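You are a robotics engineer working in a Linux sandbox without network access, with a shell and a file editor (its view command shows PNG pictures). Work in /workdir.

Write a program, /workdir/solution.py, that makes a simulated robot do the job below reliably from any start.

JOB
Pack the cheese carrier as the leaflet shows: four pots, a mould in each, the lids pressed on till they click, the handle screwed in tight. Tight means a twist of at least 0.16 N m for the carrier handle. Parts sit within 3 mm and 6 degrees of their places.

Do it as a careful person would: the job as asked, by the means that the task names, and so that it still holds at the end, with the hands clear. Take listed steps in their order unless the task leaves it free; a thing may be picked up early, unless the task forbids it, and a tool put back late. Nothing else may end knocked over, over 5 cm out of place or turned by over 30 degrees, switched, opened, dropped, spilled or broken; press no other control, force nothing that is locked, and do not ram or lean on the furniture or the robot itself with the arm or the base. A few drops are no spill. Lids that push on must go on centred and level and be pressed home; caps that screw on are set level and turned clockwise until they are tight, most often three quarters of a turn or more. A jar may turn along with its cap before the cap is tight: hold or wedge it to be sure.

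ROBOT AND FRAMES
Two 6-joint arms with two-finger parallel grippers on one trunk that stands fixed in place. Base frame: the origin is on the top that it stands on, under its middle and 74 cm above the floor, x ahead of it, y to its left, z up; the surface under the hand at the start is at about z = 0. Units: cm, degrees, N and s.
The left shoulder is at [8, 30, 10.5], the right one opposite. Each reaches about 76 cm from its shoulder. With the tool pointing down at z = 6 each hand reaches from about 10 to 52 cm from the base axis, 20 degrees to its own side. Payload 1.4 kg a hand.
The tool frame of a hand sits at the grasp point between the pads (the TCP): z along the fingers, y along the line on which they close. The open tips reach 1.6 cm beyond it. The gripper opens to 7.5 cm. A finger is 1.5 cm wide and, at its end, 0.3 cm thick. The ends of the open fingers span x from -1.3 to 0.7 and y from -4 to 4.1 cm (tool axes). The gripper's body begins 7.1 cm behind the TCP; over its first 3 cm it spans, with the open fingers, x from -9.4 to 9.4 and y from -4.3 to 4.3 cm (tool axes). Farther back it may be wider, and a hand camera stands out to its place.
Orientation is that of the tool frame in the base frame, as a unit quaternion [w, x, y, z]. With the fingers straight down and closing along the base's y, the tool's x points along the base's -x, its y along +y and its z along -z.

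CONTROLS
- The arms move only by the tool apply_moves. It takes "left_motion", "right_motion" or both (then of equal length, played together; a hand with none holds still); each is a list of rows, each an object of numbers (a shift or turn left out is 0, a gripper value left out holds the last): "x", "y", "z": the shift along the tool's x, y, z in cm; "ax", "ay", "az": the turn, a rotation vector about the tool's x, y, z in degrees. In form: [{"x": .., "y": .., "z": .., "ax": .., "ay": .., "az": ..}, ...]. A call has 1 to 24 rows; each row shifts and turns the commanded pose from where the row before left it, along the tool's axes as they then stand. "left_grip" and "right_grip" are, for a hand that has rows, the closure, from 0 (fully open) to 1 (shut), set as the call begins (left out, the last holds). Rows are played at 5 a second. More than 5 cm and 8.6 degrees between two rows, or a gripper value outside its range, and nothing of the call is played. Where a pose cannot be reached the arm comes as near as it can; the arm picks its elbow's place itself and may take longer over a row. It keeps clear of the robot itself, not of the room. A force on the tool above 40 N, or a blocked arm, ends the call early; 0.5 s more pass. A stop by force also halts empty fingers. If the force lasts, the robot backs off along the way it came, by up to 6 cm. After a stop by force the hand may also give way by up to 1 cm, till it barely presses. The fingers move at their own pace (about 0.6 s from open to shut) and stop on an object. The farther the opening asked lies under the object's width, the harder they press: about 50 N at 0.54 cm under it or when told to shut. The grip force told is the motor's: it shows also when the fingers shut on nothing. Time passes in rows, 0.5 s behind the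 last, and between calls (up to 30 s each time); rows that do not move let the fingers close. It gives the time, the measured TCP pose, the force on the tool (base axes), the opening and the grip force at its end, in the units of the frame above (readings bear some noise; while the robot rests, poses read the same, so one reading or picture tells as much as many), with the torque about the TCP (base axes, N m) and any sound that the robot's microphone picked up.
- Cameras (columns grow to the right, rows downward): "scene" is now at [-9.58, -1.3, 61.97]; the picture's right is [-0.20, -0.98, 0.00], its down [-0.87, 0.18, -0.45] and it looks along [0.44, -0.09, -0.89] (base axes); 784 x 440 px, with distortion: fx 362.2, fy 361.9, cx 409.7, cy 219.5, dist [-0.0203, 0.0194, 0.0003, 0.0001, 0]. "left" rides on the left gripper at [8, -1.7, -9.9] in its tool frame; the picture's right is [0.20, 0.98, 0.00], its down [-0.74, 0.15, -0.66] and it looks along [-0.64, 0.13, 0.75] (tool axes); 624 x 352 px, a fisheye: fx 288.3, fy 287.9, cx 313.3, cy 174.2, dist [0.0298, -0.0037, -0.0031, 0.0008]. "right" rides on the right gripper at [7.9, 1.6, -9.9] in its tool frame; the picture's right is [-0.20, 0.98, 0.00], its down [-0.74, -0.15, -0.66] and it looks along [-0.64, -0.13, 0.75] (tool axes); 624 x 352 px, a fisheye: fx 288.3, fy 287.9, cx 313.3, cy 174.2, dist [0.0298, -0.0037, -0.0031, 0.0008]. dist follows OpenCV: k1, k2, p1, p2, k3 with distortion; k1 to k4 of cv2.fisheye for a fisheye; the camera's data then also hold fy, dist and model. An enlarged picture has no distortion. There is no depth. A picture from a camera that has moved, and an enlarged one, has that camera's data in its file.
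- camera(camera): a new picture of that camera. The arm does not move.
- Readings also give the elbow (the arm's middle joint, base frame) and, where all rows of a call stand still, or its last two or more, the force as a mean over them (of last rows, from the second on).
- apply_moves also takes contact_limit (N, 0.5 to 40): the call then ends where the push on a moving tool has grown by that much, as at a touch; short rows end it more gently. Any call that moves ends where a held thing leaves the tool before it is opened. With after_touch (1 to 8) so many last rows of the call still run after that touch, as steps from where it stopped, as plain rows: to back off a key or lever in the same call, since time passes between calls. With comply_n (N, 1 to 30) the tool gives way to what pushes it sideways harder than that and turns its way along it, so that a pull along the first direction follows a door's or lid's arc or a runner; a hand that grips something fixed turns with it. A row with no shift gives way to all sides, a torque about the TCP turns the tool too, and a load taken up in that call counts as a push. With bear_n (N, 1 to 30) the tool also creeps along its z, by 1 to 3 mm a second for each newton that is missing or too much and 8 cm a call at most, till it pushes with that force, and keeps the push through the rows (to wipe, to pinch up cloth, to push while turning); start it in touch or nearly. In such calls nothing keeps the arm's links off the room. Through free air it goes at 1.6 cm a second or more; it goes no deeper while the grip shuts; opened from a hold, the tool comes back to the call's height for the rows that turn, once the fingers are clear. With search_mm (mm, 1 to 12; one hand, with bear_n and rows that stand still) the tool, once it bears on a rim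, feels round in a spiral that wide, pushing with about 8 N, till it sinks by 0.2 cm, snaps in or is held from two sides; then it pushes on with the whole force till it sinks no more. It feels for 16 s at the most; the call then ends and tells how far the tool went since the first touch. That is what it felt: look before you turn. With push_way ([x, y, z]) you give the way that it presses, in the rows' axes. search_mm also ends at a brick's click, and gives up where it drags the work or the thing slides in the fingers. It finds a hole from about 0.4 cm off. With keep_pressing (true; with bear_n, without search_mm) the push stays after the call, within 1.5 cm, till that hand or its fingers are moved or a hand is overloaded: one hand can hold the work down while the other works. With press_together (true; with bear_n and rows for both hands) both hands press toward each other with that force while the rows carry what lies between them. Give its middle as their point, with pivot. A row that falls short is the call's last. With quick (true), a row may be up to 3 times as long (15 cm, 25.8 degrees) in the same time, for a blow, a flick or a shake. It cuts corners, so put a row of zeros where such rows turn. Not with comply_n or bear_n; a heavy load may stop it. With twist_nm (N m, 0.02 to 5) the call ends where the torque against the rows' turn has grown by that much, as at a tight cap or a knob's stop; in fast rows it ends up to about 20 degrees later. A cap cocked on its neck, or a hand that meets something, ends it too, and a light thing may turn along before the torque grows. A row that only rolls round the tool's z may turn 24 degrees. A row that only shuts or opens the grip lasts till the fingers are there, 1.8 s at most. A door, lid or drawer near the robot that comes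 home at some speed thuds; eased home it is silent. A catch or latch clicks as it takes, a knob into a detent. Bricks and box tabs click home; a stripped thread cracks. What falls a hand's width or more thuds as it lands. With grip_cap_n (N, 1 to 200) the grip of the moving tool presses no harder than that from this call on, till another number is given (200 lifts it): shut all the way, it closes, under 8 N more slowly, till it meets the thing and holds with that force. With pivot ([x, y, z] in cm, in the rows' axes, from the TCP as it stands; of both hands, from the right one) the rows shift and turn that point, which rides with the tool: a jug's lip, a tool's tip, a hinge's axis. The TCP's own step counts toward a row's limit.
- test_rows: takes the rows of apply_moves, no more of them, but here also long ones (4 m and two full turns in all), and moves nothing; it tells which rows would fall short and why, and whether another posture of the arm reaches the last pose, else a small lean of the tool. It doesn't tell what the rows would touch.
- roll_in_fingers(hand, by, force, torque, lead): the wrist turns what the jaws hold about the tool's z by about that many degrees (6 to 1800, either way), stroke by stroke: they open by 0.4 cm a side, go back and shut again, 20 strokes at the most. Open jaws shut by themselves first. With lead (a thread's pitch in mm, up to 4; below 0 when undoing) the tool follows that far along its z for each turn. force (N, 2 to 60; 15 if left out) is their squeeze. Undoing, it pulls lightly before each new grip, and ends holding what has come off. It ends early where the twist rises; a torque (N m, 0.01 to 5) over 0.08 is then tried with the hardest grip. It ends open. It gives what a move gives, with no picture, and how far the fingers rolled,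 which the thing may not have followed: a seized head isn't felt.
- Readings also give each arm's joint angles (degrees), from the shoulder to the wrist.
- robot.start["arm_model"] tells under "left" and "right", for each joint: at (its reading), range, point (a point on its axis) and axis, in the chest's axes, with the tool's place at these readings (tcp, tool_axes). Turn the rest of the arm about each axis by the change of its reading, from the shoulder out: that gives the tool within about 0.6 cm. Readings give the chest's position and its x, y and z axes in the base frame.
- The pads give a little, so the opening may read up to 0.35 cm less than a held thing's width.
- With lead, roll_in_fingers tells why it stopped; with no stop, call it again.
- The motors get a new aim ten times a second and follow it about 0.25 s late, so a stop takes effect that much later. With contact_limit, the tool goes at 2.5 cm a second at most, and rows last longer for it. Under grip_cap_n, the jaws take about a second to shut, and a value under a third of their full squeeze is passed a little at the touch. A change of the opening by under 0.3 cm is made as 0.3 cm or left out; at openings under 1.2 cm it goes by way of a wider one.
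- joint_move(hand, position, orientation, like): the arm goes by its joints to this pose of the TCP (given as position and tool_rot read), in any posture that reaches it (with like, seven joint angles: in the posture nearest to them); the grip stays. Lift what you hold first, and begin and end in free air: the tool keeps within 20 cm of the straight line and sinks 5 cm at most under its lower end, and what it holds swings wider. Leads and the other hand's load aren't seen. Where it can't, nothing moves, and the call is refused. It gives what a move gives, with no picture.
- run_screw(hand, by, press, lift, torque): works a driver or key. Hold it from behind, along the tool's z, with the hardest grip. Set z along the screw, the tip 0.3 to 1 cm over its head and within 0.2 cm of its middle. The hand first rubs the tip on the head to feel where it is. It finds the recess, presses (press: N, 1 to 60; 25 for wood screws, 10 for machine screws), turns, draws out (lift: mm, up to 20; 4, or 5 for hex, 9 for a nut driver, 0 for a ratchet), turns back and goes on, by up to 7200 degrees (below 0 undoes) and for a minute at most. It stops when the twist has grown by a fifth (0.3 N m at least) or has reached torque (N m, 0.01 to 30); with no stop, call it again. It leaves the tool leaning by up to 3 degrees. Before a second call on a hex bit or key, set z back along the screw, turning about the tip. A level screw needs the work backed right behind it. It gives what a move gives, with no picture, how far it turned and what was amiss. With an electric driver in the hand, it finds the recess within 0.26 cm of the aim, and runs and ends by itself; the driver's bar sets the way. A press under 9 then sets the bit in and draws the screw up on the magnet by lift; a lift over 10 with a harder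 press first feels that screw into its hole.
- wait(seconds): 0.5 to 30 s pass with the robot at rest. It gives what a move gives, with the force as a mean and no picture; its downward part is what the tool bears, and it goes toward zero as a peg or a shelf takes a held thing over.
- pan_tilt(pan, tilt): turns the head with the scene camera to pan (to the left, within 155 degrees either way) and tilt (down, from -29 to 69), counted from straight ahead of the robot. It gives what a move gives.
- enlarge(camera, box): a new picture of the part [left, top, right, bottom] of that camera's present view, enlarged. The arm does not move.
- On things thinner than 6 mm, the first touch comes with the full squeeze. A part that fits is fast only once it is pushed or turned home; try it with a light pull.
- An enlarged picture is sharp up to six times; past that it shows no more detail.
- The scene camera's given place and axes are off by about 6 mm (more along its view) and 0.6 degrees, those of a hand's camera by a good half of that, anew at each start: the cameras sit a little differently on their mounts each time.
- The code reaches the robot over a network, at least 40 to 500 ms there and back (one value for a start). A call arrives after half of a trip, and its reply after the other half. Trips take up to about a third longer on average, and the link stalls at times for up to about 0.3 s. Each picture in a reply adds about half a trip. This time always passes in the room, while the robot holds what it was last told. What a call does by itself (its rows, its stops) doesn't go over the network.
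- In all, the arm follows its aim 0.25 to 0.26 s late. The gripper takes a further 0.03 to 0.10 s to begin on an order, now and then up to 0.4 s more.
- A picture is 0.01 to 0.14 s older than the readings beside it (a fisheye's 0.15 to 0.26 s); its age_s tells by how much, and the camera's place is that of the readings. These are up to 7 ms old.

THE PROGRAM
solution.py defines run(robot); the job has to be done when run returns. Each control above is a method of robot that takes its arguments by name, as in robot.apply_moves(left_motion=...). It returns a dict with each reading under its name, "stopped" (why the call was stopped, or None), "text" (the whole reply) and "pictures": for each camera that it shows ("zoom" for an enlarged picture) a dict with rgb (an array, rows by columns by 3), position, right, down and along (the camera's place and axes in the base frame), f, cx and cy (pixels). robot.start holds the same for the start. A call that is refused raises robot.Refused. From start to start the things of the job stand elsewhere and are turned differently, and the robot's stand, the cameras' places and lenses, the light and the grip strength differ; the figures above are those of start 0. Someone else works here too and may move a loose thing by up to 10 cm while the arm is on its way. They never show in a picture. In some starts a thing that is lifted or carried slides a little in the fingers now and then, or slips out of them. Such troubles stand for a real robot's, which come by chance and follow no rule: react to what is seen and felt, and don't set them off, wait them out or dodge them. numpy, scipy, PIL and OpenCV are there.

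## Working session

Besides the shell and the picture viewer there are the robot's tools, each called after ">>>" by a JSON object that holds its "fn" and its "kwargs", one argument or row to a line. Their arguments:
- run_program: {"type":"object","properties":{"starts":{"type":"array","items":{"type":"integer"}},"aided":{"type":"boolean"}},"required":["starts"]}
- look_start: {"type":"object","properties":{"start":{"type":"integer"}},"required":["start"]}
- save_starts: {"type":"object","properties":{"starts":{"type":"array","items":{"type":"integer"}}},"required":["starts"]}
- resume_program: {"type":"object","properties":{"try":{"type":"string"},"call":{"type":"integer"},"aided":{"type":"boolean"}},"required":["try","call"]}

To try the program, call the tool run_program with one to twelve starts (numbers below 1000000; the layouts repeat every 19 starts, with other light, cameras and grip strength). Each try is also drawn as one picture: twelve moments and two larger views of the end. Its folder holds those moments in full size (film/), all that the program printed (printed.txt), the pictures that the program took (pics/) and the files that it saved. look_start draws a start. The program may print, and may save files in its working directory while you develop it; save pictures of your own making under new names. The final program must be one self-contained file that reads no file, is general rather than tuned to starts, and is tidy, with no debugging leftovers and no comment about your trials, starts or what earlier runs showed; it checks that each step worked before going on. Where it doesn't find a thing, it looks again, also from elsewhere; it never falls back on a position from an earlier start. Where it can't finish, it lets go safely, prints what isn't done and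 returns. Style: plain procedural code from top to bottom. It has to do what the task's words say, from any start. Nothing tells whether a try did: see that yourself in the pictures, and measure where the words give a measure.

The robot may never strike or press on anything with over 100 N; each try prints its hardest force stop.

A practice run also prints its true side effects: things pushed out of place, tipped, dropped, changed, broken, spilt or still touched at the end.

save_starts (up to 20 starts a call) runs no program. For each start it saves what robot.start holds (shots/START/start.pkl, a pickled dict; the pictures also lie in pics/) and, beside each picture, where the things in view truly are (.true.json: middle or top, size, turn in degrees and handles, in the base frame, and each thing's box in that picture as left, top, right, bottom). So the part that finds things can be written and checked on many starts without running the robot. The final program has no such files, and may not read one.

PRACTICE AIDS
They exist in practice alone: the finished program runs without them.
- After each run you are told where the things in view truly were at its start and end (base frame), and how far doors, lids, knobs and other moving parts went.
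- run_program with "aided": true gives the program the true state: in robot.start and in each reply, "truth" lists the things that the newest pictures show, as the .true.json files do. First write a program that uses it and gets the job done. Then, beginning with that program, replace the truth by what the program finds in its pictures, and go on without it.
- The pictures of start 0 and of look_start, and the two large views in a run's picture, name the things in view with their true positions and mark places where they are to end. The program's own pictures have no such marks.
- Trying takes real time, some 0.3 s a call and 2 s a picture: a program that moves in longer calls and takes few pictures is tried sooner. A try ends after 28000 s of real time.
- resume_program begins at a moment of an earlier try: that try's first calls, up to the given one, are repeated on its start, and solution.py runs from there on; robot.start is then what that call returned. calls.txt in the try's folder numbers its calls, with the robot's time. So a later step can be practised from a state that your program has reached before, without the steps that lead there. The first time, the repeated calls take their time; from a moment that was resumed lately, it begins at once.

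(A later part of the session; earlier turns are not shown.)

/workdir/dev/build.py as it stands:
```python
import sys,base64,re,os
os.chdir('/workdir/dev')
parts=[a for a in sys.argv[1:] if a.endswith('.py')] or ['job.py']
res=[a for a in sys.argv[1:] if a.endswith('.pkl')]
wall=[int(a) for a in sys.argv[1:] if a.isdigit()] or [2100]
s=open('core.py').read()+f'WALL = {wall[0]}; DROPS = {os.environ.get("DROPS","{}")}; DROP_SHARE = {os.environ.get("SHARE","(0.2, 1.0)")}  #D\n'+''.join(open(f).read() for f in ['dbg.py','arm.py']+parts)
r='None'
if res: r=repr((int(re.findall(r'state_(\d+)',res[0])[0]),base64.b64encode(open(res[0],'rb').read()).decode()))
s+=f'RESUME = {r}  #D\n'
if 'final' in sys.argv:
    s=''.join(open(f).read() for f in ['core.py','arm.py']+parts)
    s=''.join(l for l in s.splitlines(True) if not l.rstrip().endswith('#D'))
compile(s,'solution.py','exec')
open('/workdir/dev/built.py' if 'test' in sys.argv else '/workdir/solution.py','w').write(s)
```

```bash
cd /workdir/dev; python build.py final; python lint.py ../solution.py; wc -l ../solution.py; sed -n 1,380p ../solution.py
```

```text
unused globals {'run'}
long lines []
1518 ../solution.py
"""Packs the cheese carrier: pots, moulds, lids and handle. Units are cm, degrees and N, in the base frame."""
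import cv2
import numpy as np
from scipy.ndimage import map_coordinates
from scipy.spatial import cKDTree
from scipy.spatial.transform import Rotation

# ---------------------------------------------------------------- the things

UP = np.array([0.0, 0.0, 1.0])

# Per part: its hand, number and height; what it goes onto, its foot's height over the carrier's plate, how deep it
# goes in and with what play; where it is gripped when it stands, when it lies, and by its foot where only that end is
# free (height on the part, depth on the pad, width there); the tilt from which it settles upright by itself, and the
# tilts at which it can rest on a table.
PARTS = {
    "pot": dict(hand="left", count=4, height=5.0, onto="socket", seat=0.0, depth=1.6, play=0.25,
                standing=(4.0, 0.3, 5.35), lying=(3.3, 0.3, 5.25), foot=(1.2, 0.3, 5.05),
                steady=27, rests=(0, 88, 180)),
    "mould": dict(hand="right", count=4, height=5.2, onto="pot", seat=1.2, depth=3.82, play=0.25,
                  standing=(4.55, 0.3, 5.35), lying=(4.4, 0.3, 5.35), foot=(1.5, 0.3, 4.3),
                  steady=22, rests=(0, 83, 180)),
    "lid": dict(hand="right", count=4, height=2.2, onto="mould", seat=6.0, depth=0.4, play=0.13,
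                standing=(1.9, 0.75, 1.85), lying=(0.6, 0.7, 5.5),
                steady=70, rests=(0, 143, 180)),
    "handle": dict(hand="right", count=1, height=10.5, onto="boss", seat=1.56, depth=0.8, play=0.13,
                   standing=(9.35, 0.2, 2.9), lying=(9.3, 0.65, 2.9), foot=(0.6, 0.65, 2.8),
                   steady=0, rests=(0, 90)),
}

# The four sockets and the middle of the carrier's plate.
PLACES = np.array([(4.39, 4.39, 1.4), (4.39, -4.39, 1.4), (-4.39, 4.39, 1.4), (-4.39, -4.39, 1.4), (0.0, 0.0, 1.4)])
MIDDLE = 4
CARRIER = [("boss" if k == MIDDLE else "socket", foot) for k, foot in enumerate(PLACES)]

# Outline of one open finger near its tip, in the tool frame.
FINGER_LINES = np.array([[(0.45, 4.07, 1.6), (0.6, 4.35, -0.72)], [(0.6, 4.35, -0.72), (0.7, 4.76, -2.5)],
                         [(-0.38, 3.75, 1.5), (-2.92, 3.75, -1.5)], [(0.45, 3.75, 1.6), (0.45, 4.07, 1.6)],
                         [(0.45, 3.75, 1.6), (-0.38, 3.75, 1.6)]])

# Turned shapes, in cm from their foot: sharp rims (height, radius) and walls (height, radius, height, radius).
SHAPES = {
    "pot": {"rims": [(5.0, 2.675), (5.0, 2.4), (0.15, 2.47)], "walls": [(0.15, 2.47, 5.0, 2.675)]},
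    "mould": {"rims": [(5.2, 2.675), (5.2, 2.37), (3.82, 2.675), (0.16, 2.07)],
              "walls": [(3.82, 2.675, 5.2, 2.675), (0.16, 2.07, 3.82, 2.27)]},
    "lid": {"rims": [(0.7, 2.65), (0.49, 2.75), (2.2, 0.79), (0.7, 0.77), (1.91, 0.93), (0.0, 2.18)],
            "walls": [(0.0, 2.18, 0.49, 2.25), (0.49, 2.75, 0.7, 2.65), (0.7, 0.77, 1.91, 0.77),
                      (1.91, 0.93, 2.2, 0.79)]},
    "handle": {"rims": [(0.0, 1.39), (1.1, 1.39), (8.33, 1.47), (10.47, 1.28)],
               "walls": [(0.0, 1.39, 1.1, 1.39), (1.1, 1.39, 1.6, 0.6), (1.6, 0.6, 7.42, 0.6), (7.42, 0.68, 8.33, 1.47),
                         (8.33, 1.47, 10.33, 1.47), (10.33, 1.47, 10.47, 1.28)]},
    "socket": {"rims": [(1.56, 3.19), (1.56, 2.79), (0.0, 3.19)], "walls": [(0.0, 3.19, 1.56, 3.19)]},
    "boss": {"rims": [(1.56, 1.33), (0.0, 1.38), (2.33, 0.3)],
             "walls": [(0.0, 1.38, 1.56, 1.38), (1.56, 0.38, 2.3, 0.38)]},
    "fingers": {"rims": [], "walls": [], "lines": np.vstack([FINGER_LINES, FINGER_LINES * [1, -1, 1]])},
}

# Rings (height, radius) just under the coloured surface of each part.
PAINT = {"pot": [(0.8, 2.0), (2.6, 2.1), (4.4, 2.2), (3.0, 0.8)], "mould": [(1.0, 1.6), (4.8, 2.2), (4.8, 0.9)],
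         "lid": [(0.6, 2.3), (0.6, 1.6), (1.5, 0.4)], "handle": [(8.4, 1.0), (8.9, 1.05), (9.5, 1.1)]}


def unit(v):
    return v / np.linalg.norm(v, axis=-1, keepdims=True)


def turn(vector):
    return Rotation.from_rotvec(np.asarray(vector, float), degrees=True).as_matrix()


def between(a, b):
    """The shortest turn that takes direction a to direction b."""
    return Rotation.align_vectors([b], [a])[0].as_matrix()


def ring(height, radius, count):
    angles = np.linspace(0, 2 * np.pi, count, endpoint=False)
    return np.c_[radius * np.cos(angles), radius * np.sin(angles), np.full(count, height)]


def compass(direction):
    return np.degrees(np.arctan2(direction[1], direction[0]))


def thing(parts, place, axes=None):
    """A rigid group of shapes: one shape's name, or a list of (name, foot in the group's own frame)."""
    if isinstance(parts, str):
        parts = [(parts, np.zeros(3))]
    return {"name": parts[0][0], "parts": parts, "p": np.array(place, float), "R": np.eye(3) if axes is None else axes}


def middle(item):
    return item["p"] + item["R"][:, 2] * (PARTS[item["name"]]["height"] / 2 if item["name"] in PARTS else 0)


def spun(item, vector, about):
    """The item turned about a point."""
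    return dict(item, p=about + turn(vector) @ (item["p"] - about), R=turn(vector) @ item["R"])


def apart(one, other):
    return np.linalg.norm(middle(one) - middle(other))


def tilt_of(item):
    return np.degrees(np.arccos(np.clip(item["R"][2, 2], -1, 1)))


def lowest(item):
    axis = item["R"][:, 2]
    return item["p"][2] + min(z * axis[2] - r * np.hypot(*axis[:2]) for z, r in SHAPES[item["name"]]["rims"] + [(0, 1)])


def resting(name, tilt, heading, spot):
    """The part tipped toward the heading, with its middle over the spot and its lowest point at the spot's height."""
    item = thing(name, np.zeros(3), turn([0, 0, heading]) @ turn([0, tilt, 0]))
    return dict(item, p=spot - np.append(middle(item)[:2], lowest(item)))


# ---------------------------------------------------------------- finding things in pictures

def project(view, points):
    """Pixels of base-frame points in an enlarged (distortion-free) picture."""
    d = points - view["position"]
    depth = np.maximum(d @ view["along"], 0.5)
    return np.stack([view["cx"] + view["f"] * (d @ view["right"]) / depth,
                     view["cy"] + view["f"] * (d @ view["down"]) / depth], -1)


def find_edges(view):
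    """Adds the picture's edge points, and per edge direction the distance to the nearest of them."""
    image = cv2.GaussianBlur(np.sqrt(view["rgb"].astype(np.float32) + 12.0) * 20.0, (0, 0), 1.1)
    gx, gy = cv2.Sobel(image, cv2.CV_32F, 1, 0), cv2.Sobel(image, cv2.CV_32F, 0, 1)
    xx, yy, xy = (gx * gx).mean(2), (gy * gy).mean(2), (gx * gy).mean(2)
    angle = 0.5 * np.arctan2(2 * xy, xx - yy)
    strength = np.sqrt(0.5 * (xx + yy + np.hypot(xx - yy, 2 * xy)))
    low = max(9.0, 2.2 * float(np.median(strength)))
    crest = cv2.Canny((8 * strength * np.cos(angle)).astype(np.int16), (8 * strength * np.sin(angle)).astype(np.int16),
                      8 * low, 16 * low, L2gradient=True)
    v, u = np.nonzero(crest)
    a = angle[v, u]
    before, after = (map_coordinates(strength, [v + s * np.sin(a), u + s * np.cos(a)], order=1, mode="nearest")
                     for s in (-1, 1))
    shift = np.clip(0.5 * (after - before) / np.maximum(2 * strength[v, u] - before - after, 1e-3), -0.7, 0.7)
    view["edges"] = np.c_[u + shift * np.cos(a), v + shift * np.sin(a)]
    view["tree"] = cKDTree(np.c_[view["edges"], 6 * np.cos(2 * a), 6 * np.sin(2 * a)])
    view["gaps"] = np.empty((8,) + crest.shape, np.float32)
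    for k in range(8):
        alike = np.cos(2 * a - k * np.pi / 4) > 0.75
        blank = np.ones(crest.shape, np.uint8)
        blank[v[alike], u[alike]] = 0
        view["gaps"][k] = cv2.distanceTransform(blank, cv2.DIST_L2, 3)
    view.setdefault("clear", np.ones(crest.shape, bool))
    r, g, b = cv2.split(cv2.GaussianBlur(view["rgb"].astype(np.float32), (0, 0), 1.5) + 2.0)
    warm, cool = (g - b) / np.maximum(r - b, 1e-3), (g - r) / np.maximum(b - r, 1e-3)
    view["tints"] = {"pot": (b < 0.75 * r) & (warm > -0.25) & (warm < 0.38),
                     "handle": (b < 0.8 * r) & (warm > 0.34) & (warm < 0.8) & (r > 30),
                     "lid": (r < 0.8 * b) & (cool > -0.1) & (cool < 0.46),
                     "mould": (np.minimum(r, b) > 0.72 * np.maximum(r, b)) & (g > 45)}


def hidden(points, eye, item, margin):
    """Which points the item's walls, grown by the margin, hide from the eye."""
    out = np.zeros(len(points), bool)
    start, way = (eye - item["p"]) @ item["R"], (points - eye) @ item["R"]
    rise = np.where(np.abs(way[:, 2]) < 1e-6, 1e-6, way[:, 2])
    for name, foot in item["parts"]:
        o = start - foot
        for z0, r0, z1, r1 in SHAPES[name]["walls"]:
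            flare = (r1 - r0) / (z1 - z0)
            radius, growth = r0 + margin + flare * (o[2] - z0), flare * rise
            a = way[:, 0] ** 2 + way[:, 1] ** 2 - growth ** 2
            b = way[:, :2] @ o[:2] - radius * growth
            low, high = (z0 - margin - o[2]) / rise, (z1 + margin - o[2]) / rise
            enter, leave = np.maximum(np.minimum(low, high), 0), np.minimum(np.maximum(low, high), 1)
            t = np.stack([enter, leave, np.clip(-b / np.maximum(a, 1e-9), enter, leave)])
            out |= (enter < leave) & ((a * t * t + 2 * b * t).min(0) + o[:2] @ o[:2] < radius ** 2)
    return out


def outline(view, item, others=(), spacing=0.3):
    """The item's edges that the view should show: points and their directions, in the item's frame."""
    eye = (view["position"] - item["p"]) @ item["R"]
    points, ways = [], []
    for name, foot in item["parts"]:
        for height, radius in SHAPES[name]["rims"]:
            rim = ring(height, radius, int(2 * np.pi * radius / spacing) + 1)
            points.append(foot + rim)
            ways.append(np.cross(UP, rim) / radius)
        for a, b in np.array(SHAPES[name].get("lines", ())):
            share = np.linspace(0, 1, 2 * int(np.linalg.norm(b - a) / spacing * 2) + 3)[1::2]
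            points.append(foot + a + np.outer(share, b - a))
            ways.append(np.tile(unit(b - a), (len(share), 1)))
        o = eye - foot
        for z0, r0, z1, r1 in SHAPES[name]["walls"]:
            flare, z = (r1 - r0) / (z1 - z0), np.arange(z0 + spacing / 2, z1 - 0.1, spacing)
            cosine = (r0 + flare * (o[2] - z0)) / max(np.hypot(o[0], o[1]), 1e-6)
            for side in (-1, 1) if abs(cosine) < 0.95 else ():
                a = np.arctan2(o[1], o[0]) + side * np.arccos(cosine)
                way = np.array([flare * np.cos(a), flare * np.sin(a), 1.0])
                points.append(foot + [r0 * np.cos(a), r0 * np.sin(a), z0] + np.outer(z - z0, way))
                ways.append(np.tile(unit(way), (len(z), 1)))
    points, ways = np.vstack(points), np.vstack(ways)
    world = points @ item["R"].T + item["p"]
    keep = ~hidden(world, view["position"], item, -0.04)
    for other in others:
        keep &= ~hidden(world, view["position"], other, 0.12)
    points, ways, world = points[keep], ways[keep], world[keep]
    # Where a rim is seen edge-on its points crowd together; only one of them per cell of the picture counts.
    cell = 0.6 * spacing * view["f"] / max((middle(item) - view["position"]) @ view["along"], 1.0)
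    first = np.unique(np.floor(project(view, world) / cell) @ [1.0, 1e4], return_index=True)[1]
    return points[first], ways[first]


def in_view(view, pixels):
    """Rounded pixel indices, and which of them lie in the picture and clear of the fingers."""
    rows, columns = view["clear"].shape
    u, v = np.rint(pixels[..., 0]).astype(int), np.rint(pixels[..., 1]).astype(int)
    inside = (u > 1) & (u < columns - 2) & (v > 1) & (v < rows - 2)
    u, v = np.clip(u, 0, columns - 1), np.clip(v, 0, rows - 1)
    return u, v, inside & view["clear"][v, u]


def edge_normals(view, world, ways):
    pixels = project(view, world)
    step = project(view, world + 0.02 * ways) - pixels
    return pixels, np.arctan2(step[..., 0], -step[..., 1])


def match(view, item, points, ways, shifts, reach):
    """For each shift of the item, the share of its outline that lies within reach (pixels) of like edges."""
    world = points @ item["R"].T + item["p"]
    _, angle = edge_normals(view, world, ways @ item["R"].T)
    u, v, seen = in_view(view, project(view, world + shifts[:, None]))
    gap = view["gaps"][np.rint(angle * 8 / np.pi).astype(int) % 8, v, u]
    return (np.maximum(0, 1 - gap / reach) * seen).sum(1) / np.maximum(seen.sum(1), 0.5 * len(points) + 1)


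def refine(view, item, others=(), slack=(1.0, 1.0, 1.0, 4.0, 4.0, 4.0), reaches=(5, 4, 3, 2.2, 1.6, 1.2, 1.2)):
    """Fits the item's pose to the edges; slack is how far it may be off (cm along, degrees about x, y, z)."""
    item = dict(item)
    moved, stiffness = np.zeros(6), np.diag(4.0 / np.square(slack))
    for k, reach in enumerate(reaches):
        if k in (0, 3):
            points, ways = outline(view, item, others)
            if len(points) < 30:
                return dict(item, fit=0.0, count=0)
        world = points @ item["R"].T + item["p"]
        centre = world.mean(0)
        pixels, angle = edge_normals(view, world, ways @ item["R"].T)
        normal = np.c_[np.cos(angle), np.sin(angle)]
        seen = in_view(view, pixels)[2]
        distance, nearest = view["tree"].query(np.c_[pixels, 6 * np.cos(2 * angle), 6 * np.sin(2 * angle)])
        error = ((view["edges"][nearest] - pixels) * normal).sum(1)
        weight = seen * (distance < 2 * reach + 2.5) / (1 + (error / reach) ** 2) ** 2
        slope = np.stack([((project(view, world + 0.01 * e) - pixels) * normal).sum(1) * 100 for e in np.eye(3)], 1)
        jacobian = np.c_[slope, np.radians(np.cross(world - centre, slope))]
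        step = np.linalg.solve(jacobian.T @ (jacobian * weight[:, None]) + stiffness,
                               jacobian.T @ (weight * error) - stiffness @ moved)
        moved += step
        item["p"] = centre + step[:3] + turn(step[3:]) @ (item["p"] - centre)
        item["R"] = turn(step[3:]) @ item["R"]
    item["count"] = int(seen.sum())
    item["fit"] = float((seen * (distance < 4) / (1 + (error / 1.5) ** 4)).sum() / max(seen.sum(), 0.4 * len(points)))
    return item


def best_fit(*items):
    return max(items, key=lambda item: item["fit"])


def locate(view, item, others=(), spread=1.5, slack=(1.0, 1.0, 1.0, 4.0, 4.0, 4.0), tries=6):
    """Searches a cube of half-width spread round the item's pose and refines the best few matches."""
    points, ways = outline(view, item, others, 0.45)
    if len(points) < 8:
        return dict(item, fit=0.0, count=0)
    sight = unit(points.mean(0) @ item["R"].T + item["p"] - view["position"])
    across = unit(np.cross(sight, view["down"]))
    flat, deep = np.linspace(-spread, spread, 25), np.linspace(-spread, spread, 9)
    shifts = np.stack(np.meshgrid(flat, flat, deep), -1).reshape(-1, 3) @ [across, np.cross(sight, across), sight]
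    scale = view["f"] / ((item["p"] - view["position"]) @ view["along"])
    score = match(view, item, points, ways, shifts, max(3.0, scale * spread / 10))
    found = []
    for _ in range(tries):
        best = shifts[score.argmax()]
        found.append(refine(view, dict(item, p=item["p"] + best), others, slack))
        off = shifts - best
        score[np.linalg.norm(off - 0.75 * np.outer(off @ sight, sight), axis=1) < 0.14 * spread] = -1
    best = best_fit(*found)
    return best_fit(best, refine(view, best, others, slack, (14, 12, 10, 8, 7, 6, 5, 4, 3, 2.2, 1.6, 1.2, 1.2)))


def tinted(view, item, others=(), shifts=np.zeros((1, 3)), density=16):
    """For each shift of the item, the share of what is to be seen of it that has its colour."""
    name = item["name"]
    if name not in PAINT:
        return np.ones(len(shifts))
    spots = np.vstack([ring(*circle, density) for circle in PAINT[name]]) @ item["R"].T + item["p"] + shifts[:, None]
    u, v, seen = in_view(view, project(view, spots))
    for other in others:
        seen &= ~hidden(spots.reshape(-1, 3), view["position"], other, 0.0).reshape(seen.shape)
    return (view["tints"][name][v, u] & seen).sum(1) / np.maximum(seen.sum(1), 0.35 * seen.shape[1])


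def perforated(view, mould):
    """Whether the picture shows edges, those of its holes, all over the side of the mould that faces the camera."""
    spots = np.vstack([ring(height, 2.15, 24) for height in (0.8, 1.5, 2.2, 2.9)])
    world, normals = spots @ mould["R"].T + mould["p"], unit(spots * [1, 1, 0]) @ mould["R"].T
    u, v, seen = in_view(view, project(view, world))
    seen &= (normals * unit(view["position"] - world)).sum(1) > 0.4
    scale = view["f"] / ((middle(mould) - view["position"]) @ view["along"])
    return (view["gaps"].min(0)[v, u][seen] < 0.21 * scale).sum() > max(0.72 * seen.sum(), 19)


def worth(item):
    """How much of the picture a fit explains, less what it lacks."""
    return item["count"] * (item["fit"] - 0.45)


def shown(view, item, others):
    """Whether the picture shows most of the fitted item, and in its colour; white proves less than other colours."""
    least = 0.8 if item["name"] == "mould" else 0.45
    return (item["count"] > 0.5 * len(outline(view, item)[0]) and tinted(view, item, others)[0] > least
            and tinted(view, item)[0] > 0.72 * least)


def polish(view, item, others, slack):
    """Improves a rough fit, also by trying it turned a little where the slack allows that."""
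    item = max(item, locate(view, item, others, 0.8, slack), key=worth)
    for angle in (24, 12) if min(slack[3:]) > 10 and tinted(view, item)[0] > 0.8 else ():
        turned = [spun(item, angle * item["R"] @ axle, middle(item)) for axle in ring(0, 1, 6)]
        item = max([item] + [locate(view, other, others, 0.8, slack, tries=1) for other in turned], key=worth)
    return item


def in_line(view, item, other):
    sight = unit(middle(item) - view["position"])
    return np.linalg.norm(np.cross(middle(other) - middle(item), sight)) < 2.3


def scan(view, postures, centre, half, slack, others=(), tries=14, step=0.4):
    """Slides each posture of a thing over the table, half (x, y) to each side of the centre; gives the best fits."""
    tile = np.arange(-5.0, 5.0, step)
    shifts = np.stack(np.meshgrid(tile, tile, [0.0]), -1).reshape(-1, 3)
    peaks = []
    for x in centre[0] + np.arange(5 - half[0], half[0], 10.0):
        for y in centre[1] + np.arange(5 - half[1], half[1], 10.0):
            for posture in postures:
                probe = dict(posture, p=posture["p"] + [x, y, 0])
                likely = shifts[tinted(view, probe, (), shifts, 3) > 0.55]
                likely = likely[tinted(view, probe, others, likely, 3) > 0.55] if len(likely) else likely
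                depth = (probe["p"] - view["position"]) @ view["along"]
                if len(likely) and depth > 5:
                    points, ways = outline(view, probe, spacing=0.6)
                    score = match(view, probe, points, ways, likely, max(3.0, view["f"] * step / depth))
                    while score.max() > 0.25:
                        best = likely[score.argmax()]
                        peaks.append(((score.max() - 0.2) * len(points) ** 0.5, dict(probe, p=probe["p"] + best)))
                        score[np.linalg.norm(likely - best, axis=1) < 4] = 0
    chosen = []
    for _, item in sorted(peaks, key=lambda peak: -peak[0]):
        if len(chosen) < tries and sum(apart(item, c) < 2.5 for c in chosen) < min(len(postures), 5):
            chosen.append(item)
    found = []
    for item in sorted((refine(view, c, others, slack) for c in chosen), key=worth, reverse=True):
        if item["fit"] > 0.4 and all(apart(item, c) > 3.5 for c in found):
            item = polish(view, item, others, slack)
        if shown(view, item, others) and all(apart(item, c) > 3.5 and not in_line(view, item, c) for c in found):
            found.append(item)
    return found


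# ---------------------------------------------------------------- arms

state = {}
SIDE = {"left": 1, "right": -1}
JOINTS = [0, 1, 3, 4, 5, 6]
STIFFNESS = np.array([80.0, 80.0, 80.0, 40.0, 10.0, 10.0]) * 100  # of the joints, N cm per radian
WRIST = np.array([-4.45, 0.0, -16.3])
PITCH_LEVER = 23.8
```

```bash
cd /workdir/dev; sed -n 380,760p ../solution.py
```

```text
PITCH_LEVER = 23.8
# How far to its side of the carrier a hand may roam; on the left a counter stands beside the work top.
ROOM_BESIDE = {"left": 40.0, "right": 58.0}
# Farther ahead than this the work top holds other things, among them the leaflet with its drawings of the parts.
ROOM_AHEAD = 45.0
REACH = 60.0
OPEN = 7.5
CAMERA = {"left": np.array([8.0, -1.7, -9.9]), "right": np.array([7.9, 1.6, -9.9])}
SQUEEZE = 35
# One finger as balls (x, y from its pad, z, radius) and as slices (z, front x, back x, thickness).
FINGER_BALLS = np.array([(0.05, 0.15, 1.3, 0.35), (-0.3, 0.25, 0.0, 0.55), (-1.0, 0.4, -2.0, 1.0),
                         (-0.3, 1.0, -4.7, 1.2), (-4.2, 0.8, -5.0, 1.2), (-8.0, 0.8, -7.0, 1.4)])
FINGER_SLICES = ((1.7, 0.5, -0.45, 0.35), (-0.7, 0.65, -2.3, 0.65), (-6.3, 1.0, -7.0, 2.3))


class Trouble(Exception):
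    """A step did not work out and may be tried again."""


def call(name, **arguments):
    try:
        reply = getattr(state["robot"], name)(**arguments)
    except state["robot"].Refused as refusal:
        raise Trouble(f"{name} was refused: {refusal}")
    if "clock" in reply:
        state["reading"] = reply
    state["heard"] += str(reply.get("heard", ""))
    return reply


def reading(hand, name):
    return np.array(state["reading"][hand + "_" + name], float)


def read_axes(hand):
    return Rotation.from_quat(np.roll(reading(hand, "tool_rot"), -1)).as_matrix()


def wrist_axles(hand, place, axes):
    """The axes about which the wrist pitches, yaws and rolls at this pose."""
    pitch = unit(np.cross(UP, place + axes @ WRIST - np.append(arm_foot(hand), 0)))
    return np.array([pitch, unit(np.cross(axes[:, 2], pitch)), axes[:, 2]])


def droop(hand, place, axes):
    """How far the wrist's skew in pitch shifts a leaning tool, compared with one that points straight down."""
    pitch = wrist_axles(hand, place, axes)[0]
    return np.radians(state[hand]["skew"][0]) * PITCH_LEVER * np.cross(pitch, axes[:, 2] + UP)


def pose(hand):
    """The TCP's place and the tool's axes, corrected by the wrist's skew that its camera has shown."""
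    place, axes = reading(hand, "position"), read_axes(hand)
    axes = turn(state[hand]["skew"] @ wrist_axles(hand, place, axes)) @ axes
    return place + droop(hand, place, axes), axes


def as_read(hand, place, axes):
    """What the tool's place and axes read when it truly stands so."""
    spot, read = place, axes
    for _ in range(3):
        spot = place - droop(hand, spot, axes)
        read = turn(-state[hand]["skew"] @ wrist_axles(hand, spot, read)) @ axes
    return spot, read


def leaning(heading, lean):
    """Tool axes with the fingers closing level, pointing down and by lean degrees toward the heading."""
    return turn([0, 0, heading]) @ turn([0, -lean, 0]) @ np.diag([-1.0, 1.0, -1.0])


def heading_of(axes):
    return compass(axes[:, 1]) - 90


def wrapped(angle):
    return (angle + 180) % 360 - 180


def arm_foot(hand):
    return np.array(state["model"][hand]["point"][0][:2]) + state["chest"][:2]


def bearing(hand, place):
    return compass(place[:2] - arm_foot(hand))


def range_of(hand, place):
    return np.linalg.norm(place[:2] - arm_foot(hand))


def chain(hand, angles):
    """The TCP's place, the tool's axes and the Jacobian at these joint angles."""
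    model = state["model"][hand]
    spin, shift, lines = np.eye(3), np.zeros(3), []
    for joint, angle in zip(JOINTS, angles):
        point, axle = model["point"][joint] + state["chest"], np.array(model["axis"][joint])
        lines.append((spin @ point + shift, spin @ axle))
        step = turn(axle * (angle - model["at"][joint]))
        spin, shift = spin @ step, shift + spin @ (point - step @ point)
    tcp = spin @ (model["tcp"] + state["chest"]) + shift
    points, axles = np.array(lines).transpose(1, 0, 2)
    return tcp, spin @ np.array(model["tool_axes"]).T, np.c_[np.cross(axles, tcp - points), axles].T


def joint_room(hand, place, axes):
    """Degrees left to the nearest joint limit, or to a stretched elbow, at this pose; negative if out of reach."""
    limits = np.array(state["model"][hand]["range"])[JOINTS]
    limits[2, 0] = 40.0
    (place, axes), swing = as_read(hand, place, axes), bearing(hand, place)
    spins = np.array(state["model"][hand]["axis"])[:, 2]
    roll = np.clip(wrapped(heading_of(axes) - swing), -110, 110)
    angles = np.array([swing * np.sign(spins[0]), 15.0, 90.0, 50.0, 90.0, roll * SIDE[hand]])
    weights = np.repeat([1.0, 20.0], 3)
    for _ in range(25):
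        tcp, tool, jacobian = chain(hand, angles)
        error = weights * np.append(place - tcp, Rotation.from_matrix(axes @ tool.T).as_rotvec())
        if np.linalg.norm(error) < 0.1:
            return float(np.minimum(angles - limits[:, 0], limits[:, 1] - angles).min())
        jacobian = weights[:, None] * jacobian
        step = np.degrees(np.linalg.solve(jacobian.T @ jacobian + 0.5 * np.eye(6), jacobian.T @ error))
        angles += step * min(1.0, 30 / np.abs(step).max())
    return -90.0


def move(hand, *poses, pace=3.0, swing=8.0, rest=0, opening=None, **limits):
    """Moves the TCP straight through the poses, at most pace cm and swing degrees a row, then rests some rows.

    Tells whether one of the given limits stopped it."""
    place, axes, rows = reading(hand, "position"), read_axes(hand), []
    for goal, goal_axes in (as_read(hand, *each) for each in poses):
        way = goal - place
        spin = Rotation.from_matrix(axes.T @ goal_axes).as_rotvec(degrees=True)
        count = int(max(1, np.ceil(np.linalg.norm(way) / pace), np.ceil(np.linalg.norm(spin) / swing)))
        for _ in range(count):
            rows.append(dict(zip(("x", "y", "z", "ax", "ay", "az"), (np.append(way @ axes, spin) / count).tolist())))
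            axes = axes @ turn(spin / count)
        place = goal
    rows += [{"z": 0.0}] * rest
    jaws = {} if opening is None else {hand + "_grip": 1 - opening / OPEN}
    for first in range(0, len(rows), 24):
        reply = call("apply_moves", **{hand + "_motion": rows[first:first + 24]}, **jaws, **limits)
        stopped = reply["stopped"]
        if state[hand]["held"] and ("left the tool" in str(stopped) or not gripping(hand)):
            name, state[hand]["held"] = state[hand]["held"]["name"], None
            state["fallen"][name] = reading(hand, "position")
            state.update(dropped=name, searched=False)
            raise Trouble(f"the {name} slipped out of the fingers")
        if stopped:
            state[hand]["wound"] = np.zeros(6)
            if not limits:
                raise Trouble(f"a move was cut short ({stopped})")
            return True
        if any("out of reach" in key for key in reply) and np.linalg.norm(reading(hand, "position") - place) > 1.5:
            state[hand]["out of reach"].append(poses[-1])
            raise Trouble(f"the {hand} arm fell short")
    return False


def settle(hand, place, axes, within=0.08, tries=3):
    """Takes out what friction left of the last move."""
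    for _ in range(tries):
        now, now_axes = pose(hand)
        if np.linalg.norm(now - place) < within and Rotation.from_matrix(now_axes.T @ axes).magnitude() < 0.02:
            return
        move(hand, (place, axes))


def spring(hand, force):
    """How far the command has to lie beyond the tool (cm, degrees) for the soft joints to push straight down."""
    jacobian = chain(hand, reading(hand, "joint angles")[JOINTS])[2]
    give = jacobian @ (-force * jacobian[2] / STIFFNESS)
    return np.append(give[:3], np.degrees(give[3:]))


def press(hand, force, over=None, **options):
    """Pushes down on what the hand touches with about this force, steering the TCP back over the given place."""
    place, axes = pose(hand)
    more = spring(hand, force) - state[hand]["wound"]
    state[hand]["wound"] = spring(hand, force)
    drift = 0 if over is None else (over - place) * [1, 1, 0]
    move(hand, (place + more[:3] + drift, turn(more[3:]) @ axes), pace=0.7, rest=1, **options)


def bearing_force(hand):
    """The upward force on the resting tool."""
    call("apply_moves", **{hand + "_motion": [{"z": 0.0}] * 3})
    return reading(hand, "mean force")[2]


def set_jaws(hand, opening, force=200):
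    call("apply_moves", **{hand + "_motion": [{"z": 0.0}], hand + "_grip": 1 - opening / OPEN}, grip_cap_n=force)


def gripping(hand):
    return reading(hand, "gripper_force") > 3 and reading(hand, "grip_width") > 0.8


def rise(hand, by, **options):
    place, axes = pose(hand)
    move(hand, (place + by * UP, axes), pace=1.5, **options)


def in_hand(hand, item):
    """The item's pose in the tool frame."""
    place, axes = pose(hand)
    return dict(item, p=(item["p"] - place) @ axes, R=axes.T @ item["R"])


def at_tool(item, place, axes):
    """The base-frame pose of an item given in the tool frame."""
    return dict(item, p=place + axes @ item["p"], R=axes @ item["R"])


def packed(carrier):
    """The carrier with all that has been put into it."""
    return dict(carrier, parts=CARRIER + [(name, PLACES[k] + PARTS[name]["seat"] * UP) for name, k in state["placed"]])


def loose(name):
    return [item for item in state["loose"] if item["name"] == name]


def missing(name):
    """How many parts of this kind are neither packed, held nor known to lie somewhere."""
    held = state[PARTS[name]["hand"]]["held"]
    names = [kind for kind, _ in state["placed"]] + [item["name"] for item in state["loose"] + [held] if item]
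    return PARTS[name]["count"] - names.count(name)


def own_body():
    """The arms' feet and the trunk, as upright posts (x, y, radius, top)."""
    return np.array([(*arm_foot(side), 5.5, 16.0) for side in SIDE] + [(*state["chest"][:2], 6.0, 60.0)])


def obstacles(hand, skip=None):
    """The robot's own body and what is known to be on the table, as upright posts."""
    posts = list(own_body())
    items = [item for item in state["loose"] if not skip or apart(item, skip) > 3]
    for item in items + ([packed(state[hand]["carrier"])] if state[hand]["carrier"] else []):
        for name, foot in item["parts"]:
            for z0, r0, z1, r1 in SHAPES[name]["walls"]:
                for z in np.linspace(z0, z1, 3) if tilt_of(item) > 20 else (z1,):
                    x, y, top = item["p"] + item["R"] @ (foot + z * UP)
                    posts.append((x, y, max(r0, r1), top + max(r0, r1) * np.hypot(*item["R"][:2, 2])))
    return np.array(posts)


def with_floor(posts, height):
    return np.vstack([posts, (0, 0, 200, height)])


def clearance(hand, place, axes, opening, posts, held=None):
    """The least gap between the posts and the hand's camera, its fingers (if an opening is given) or a held part."""
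    balls = [[(*CAMERA[hand] + (0.3, 0, -0.4), 1.9)]]
    balls += [(FINGER_BALLS + [0, opening / 2, 0, 0]) * [1, side, 1, 1] for side in (1, -1) if opening]
    for height, radius in SHAPES[held["name"]]["rims"] if held else ():
        balls.append(np.c_[ring(height, radius, 8) @ held["R"].T + held["p"], np.full(8, 0.2)])
    balls = np.vstack(balls)
    centres = balls[:, :3] @ axes.T + place
    beside = np.linalg.norm(centres[:, None, :2] - posts[:, :2], axis=2) - posts[:, 2]
    above = centres[:, 2:] - posts[:, 3]
    gaps = np.hypot(np.maximum(beside, 0), np.maximum(above, 0)) + np.minimum(np.maximum(beside, above), 0)
    return float((gaps.min(1) - balls[:, 3]).min())


def within_reach(hand, place, axes):
    """The pose, leaned outward as far as the arm needs to get there."""
    pitch = wrist_axles(hand, place, axes)[0]
    leaned = (turn(-lean * pitch) @ axes for lean in range(0, 45, 3))
    return place, next((tool for tool in leaned if joint_room(hand, place, tool) > 3), axes)


def travel(hand, place, axes, opening=None):
    """Goes to a pose up, across and down, no higher than it takes to clear what stands between."""
    (start, start_axes), held, foot = pose(hand), state[hand]["held"], arm_foot(hand)
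    first, last = bearing(hand, start), bearing(hand, place)
    swing = last + wrapped(heading_of(axes) - last) - first - wrapped(heading_of(start_axes) - first)
    lean = Rotation.from_matrix(start_axes.T @ turn([0, 0, -swing]) @ axes).as_rotvec(degrees=True)
    count = int(np.ceil(max(np.linalg.norm((place - start)[:2]) / 3, np.hypot(swing, np.linalg.norm(lean)) / 8, 1)))
    nearest = min(range_of(hand, start), range_of(hand, place), 24.0)
    all_known = held and missing("pot" if hand == "left" else "mould") <= 0
    posts = obstacles(hand)
    table = state[hand]["carrier"]["p"][2] if state[hand]["carrier"] else 0
    posts = with_floor(posts[posts[:, 3] < 15], table + (2.6 if all_known else 5.8))
    width = max(float(reading(hand, "grip_width")), opening or 0)
    route, heights = [], []
    for share in np.linspace(0, 1, count + 1):
        out = (start + share * (place - start))[:2] - foot
        spot = foot + unit(out) * max(np.linalg.norm(out), nearest)
        tool = turn([0, 0, share * swing]) @ start_axes @ turn(share * lean)
        height = start[2] + share * (place[2] - start[2])
        while height < 26 and clearance(hand, np.append(spot, height), tool, width, posts, held) < 1.5:
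            height += 0.4
        route.append((spot, tool))
        heights.append(height)
    heights = np.array([max(heights[max(k - 1, 0):k + 2]) for k in range(count + 1)])
    heights[[0, -1]] = np.maximum(heights[[0, -1]], (start[2], place[2]))
    heights = np.minimum(np.maximum.accumulate(heights), np.maximum.accumulate(heights[::-1])[::-1])
    stops = [within_reach(hand, np.append(spot, height), tool) for (spot, tool), height in zip(route, heights)]
    leave = [stops[0]] * 2 if heights[0] > start[2] + 0.3 else []
    arrive = [stops[-1], (place, axes)] if heights[-1] > place[2] + 0.1 else []
    move(hand, *leave, *stops[1:], *arrive, pace=3.5, swing=8.4, rest=1, opening=opening)


def park(hand, outward, distance=20):
    """Holds the hand out of the way, swung outward by so many degrees, but never beyond the work top's side."""
    room = ROOM_BESIDE[hand] + SIDE[hand] * (state["carrier"]["p"][1] - arm_foot(hand)[1]) if state["carrier"] else 0
    if room < distance:
        outward = min(outward, np.degrees(np.arcsin(max(room / distance, -1))))
    heading = SIDE[hand] * outward
    place = np.append(arm_foot(hand), 17.0) + turn([0, 0, heading]) @ [distance, 0, 0]
    travel(hand, place, leaning(heading, 10), OPEN)


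# ---------------------------------------------------------------- cameras

CLOSE, WIDE, WIDEST = (150, 0, 470, 200), (115, 0, 505, 250), (60, 0, 564, 300)


def survey(target, half_width):
    """An enlarged picture by the head camera that covers half_width cm to each side of the target."""
    head = state["head"]
    sight = target - head["position"]
    tilt = np.degrees(np.arctan2(-sight[2], np.hypot(sight[0], sight[1])))
    call("pan_tilt", pan=float(compass(sight)), tilt=float(min(tilt, 68.0)))
    half = min(head["f"] * half_width / np.linalg.norm(sight), 340.0)
    box = [head["cx"] - half, head["cy"] - 0.56 * half, head["cx"] + half, head["cy"] + 0.56 * half]
    view = dict(call("enlarge", camera="scene", box=[int(edge) for edge in box])["pictures"]["zoom"])
    view["position"] = view["position"] + state["head offset"] * np.array(view["along"])
    find_edges(view)
    return view


def look(hand, box=CLOSE):
    """An enlarged picture by a hand's camera, placed by where it shows the fingertips, with the fingers masked."""
    view = dict(call("enlarge", camera=hand, box=list(box))["pictures"]["zoom"])
    find_edges(view)
    mounts, opening = state[hand]["mounts"], float(reading(hand, "grip_width"))
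    place, axes = pose(hand)
    view["position"] = (view["position"] - reading(hand, "position")) @ read_axes(hand)
    for key in ("right", "down", "along"):
        view[key] = view[key] @ read_axes(hand)
    if opening > OPEN - 0.1 and len(mounts) < 5:
        tips = locate(view, thing("fingers", np.zeros(3)), spread=1.1, slack=(0.4, 0.4, 0.4, 0.2, 0.2, 0.2), tries=10)
        if tips["fit"] > 0.55:
            mounts.append(tips["p"])
    if mounts:
        view["position"] = view["position"] - np.median(mounts, axis=0)
    covered = np.zeros(view["clear"].shape, np.uint8)
    for side in (-1, 1):
        slices = [[(x, side * (opening / 2 + y), z) for x in (front, back) for y in (0, thick)]
                  for z, front, back, thick in FINGER_SLICES]
        for near, far in zip(slices, slices[1:]):
            cv2.fillConvexPoly(covered, cv2.convexHull(project(view, np.array(near + far)).astype(np.int32)), 1)
    view["clear"] = cv2.dilate(covered, np.ones((9, 9), np.uint8)) == 0
    view["position"] = place + axes @ view["position"]
    for key in ("right", "down", "along"):
        view[key] = axes @ view[key]
    return view


def level(hand, view, upright):
    """Corrects the hand's tilt, and its picture's, so that a thing known to stand upright does; gives that thing."""
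    place, axes = pose(hand)
    tilt = Rotation.from_matrix(between(upright["R"][:, 2], UP)).as_rotvec(degrees=True)
    state[hand]["skew"] = state[hand]["skew"] + tilt[:2] @ np.linalg.pinv(wrist_axles(hand, place, axes)[:, :2])
    state[hand]["levelled"] = True
    new_place, fix = pose(hand)[0], pose(hand)[1] @ axes.T
    view["position"] = new_place + fix @ (view["position"] - place)
    for key in ("right", "down", "along"):
        view[key] = fix @ view[key]
    return dict(upright, p=new_place + fix @ (upright["p"] - place), R=fix @ upright["R"])


# ---------------------------------------------------------------- searching

MOST_LOOKS = 30


def seat_of(carrier, name, place):
```

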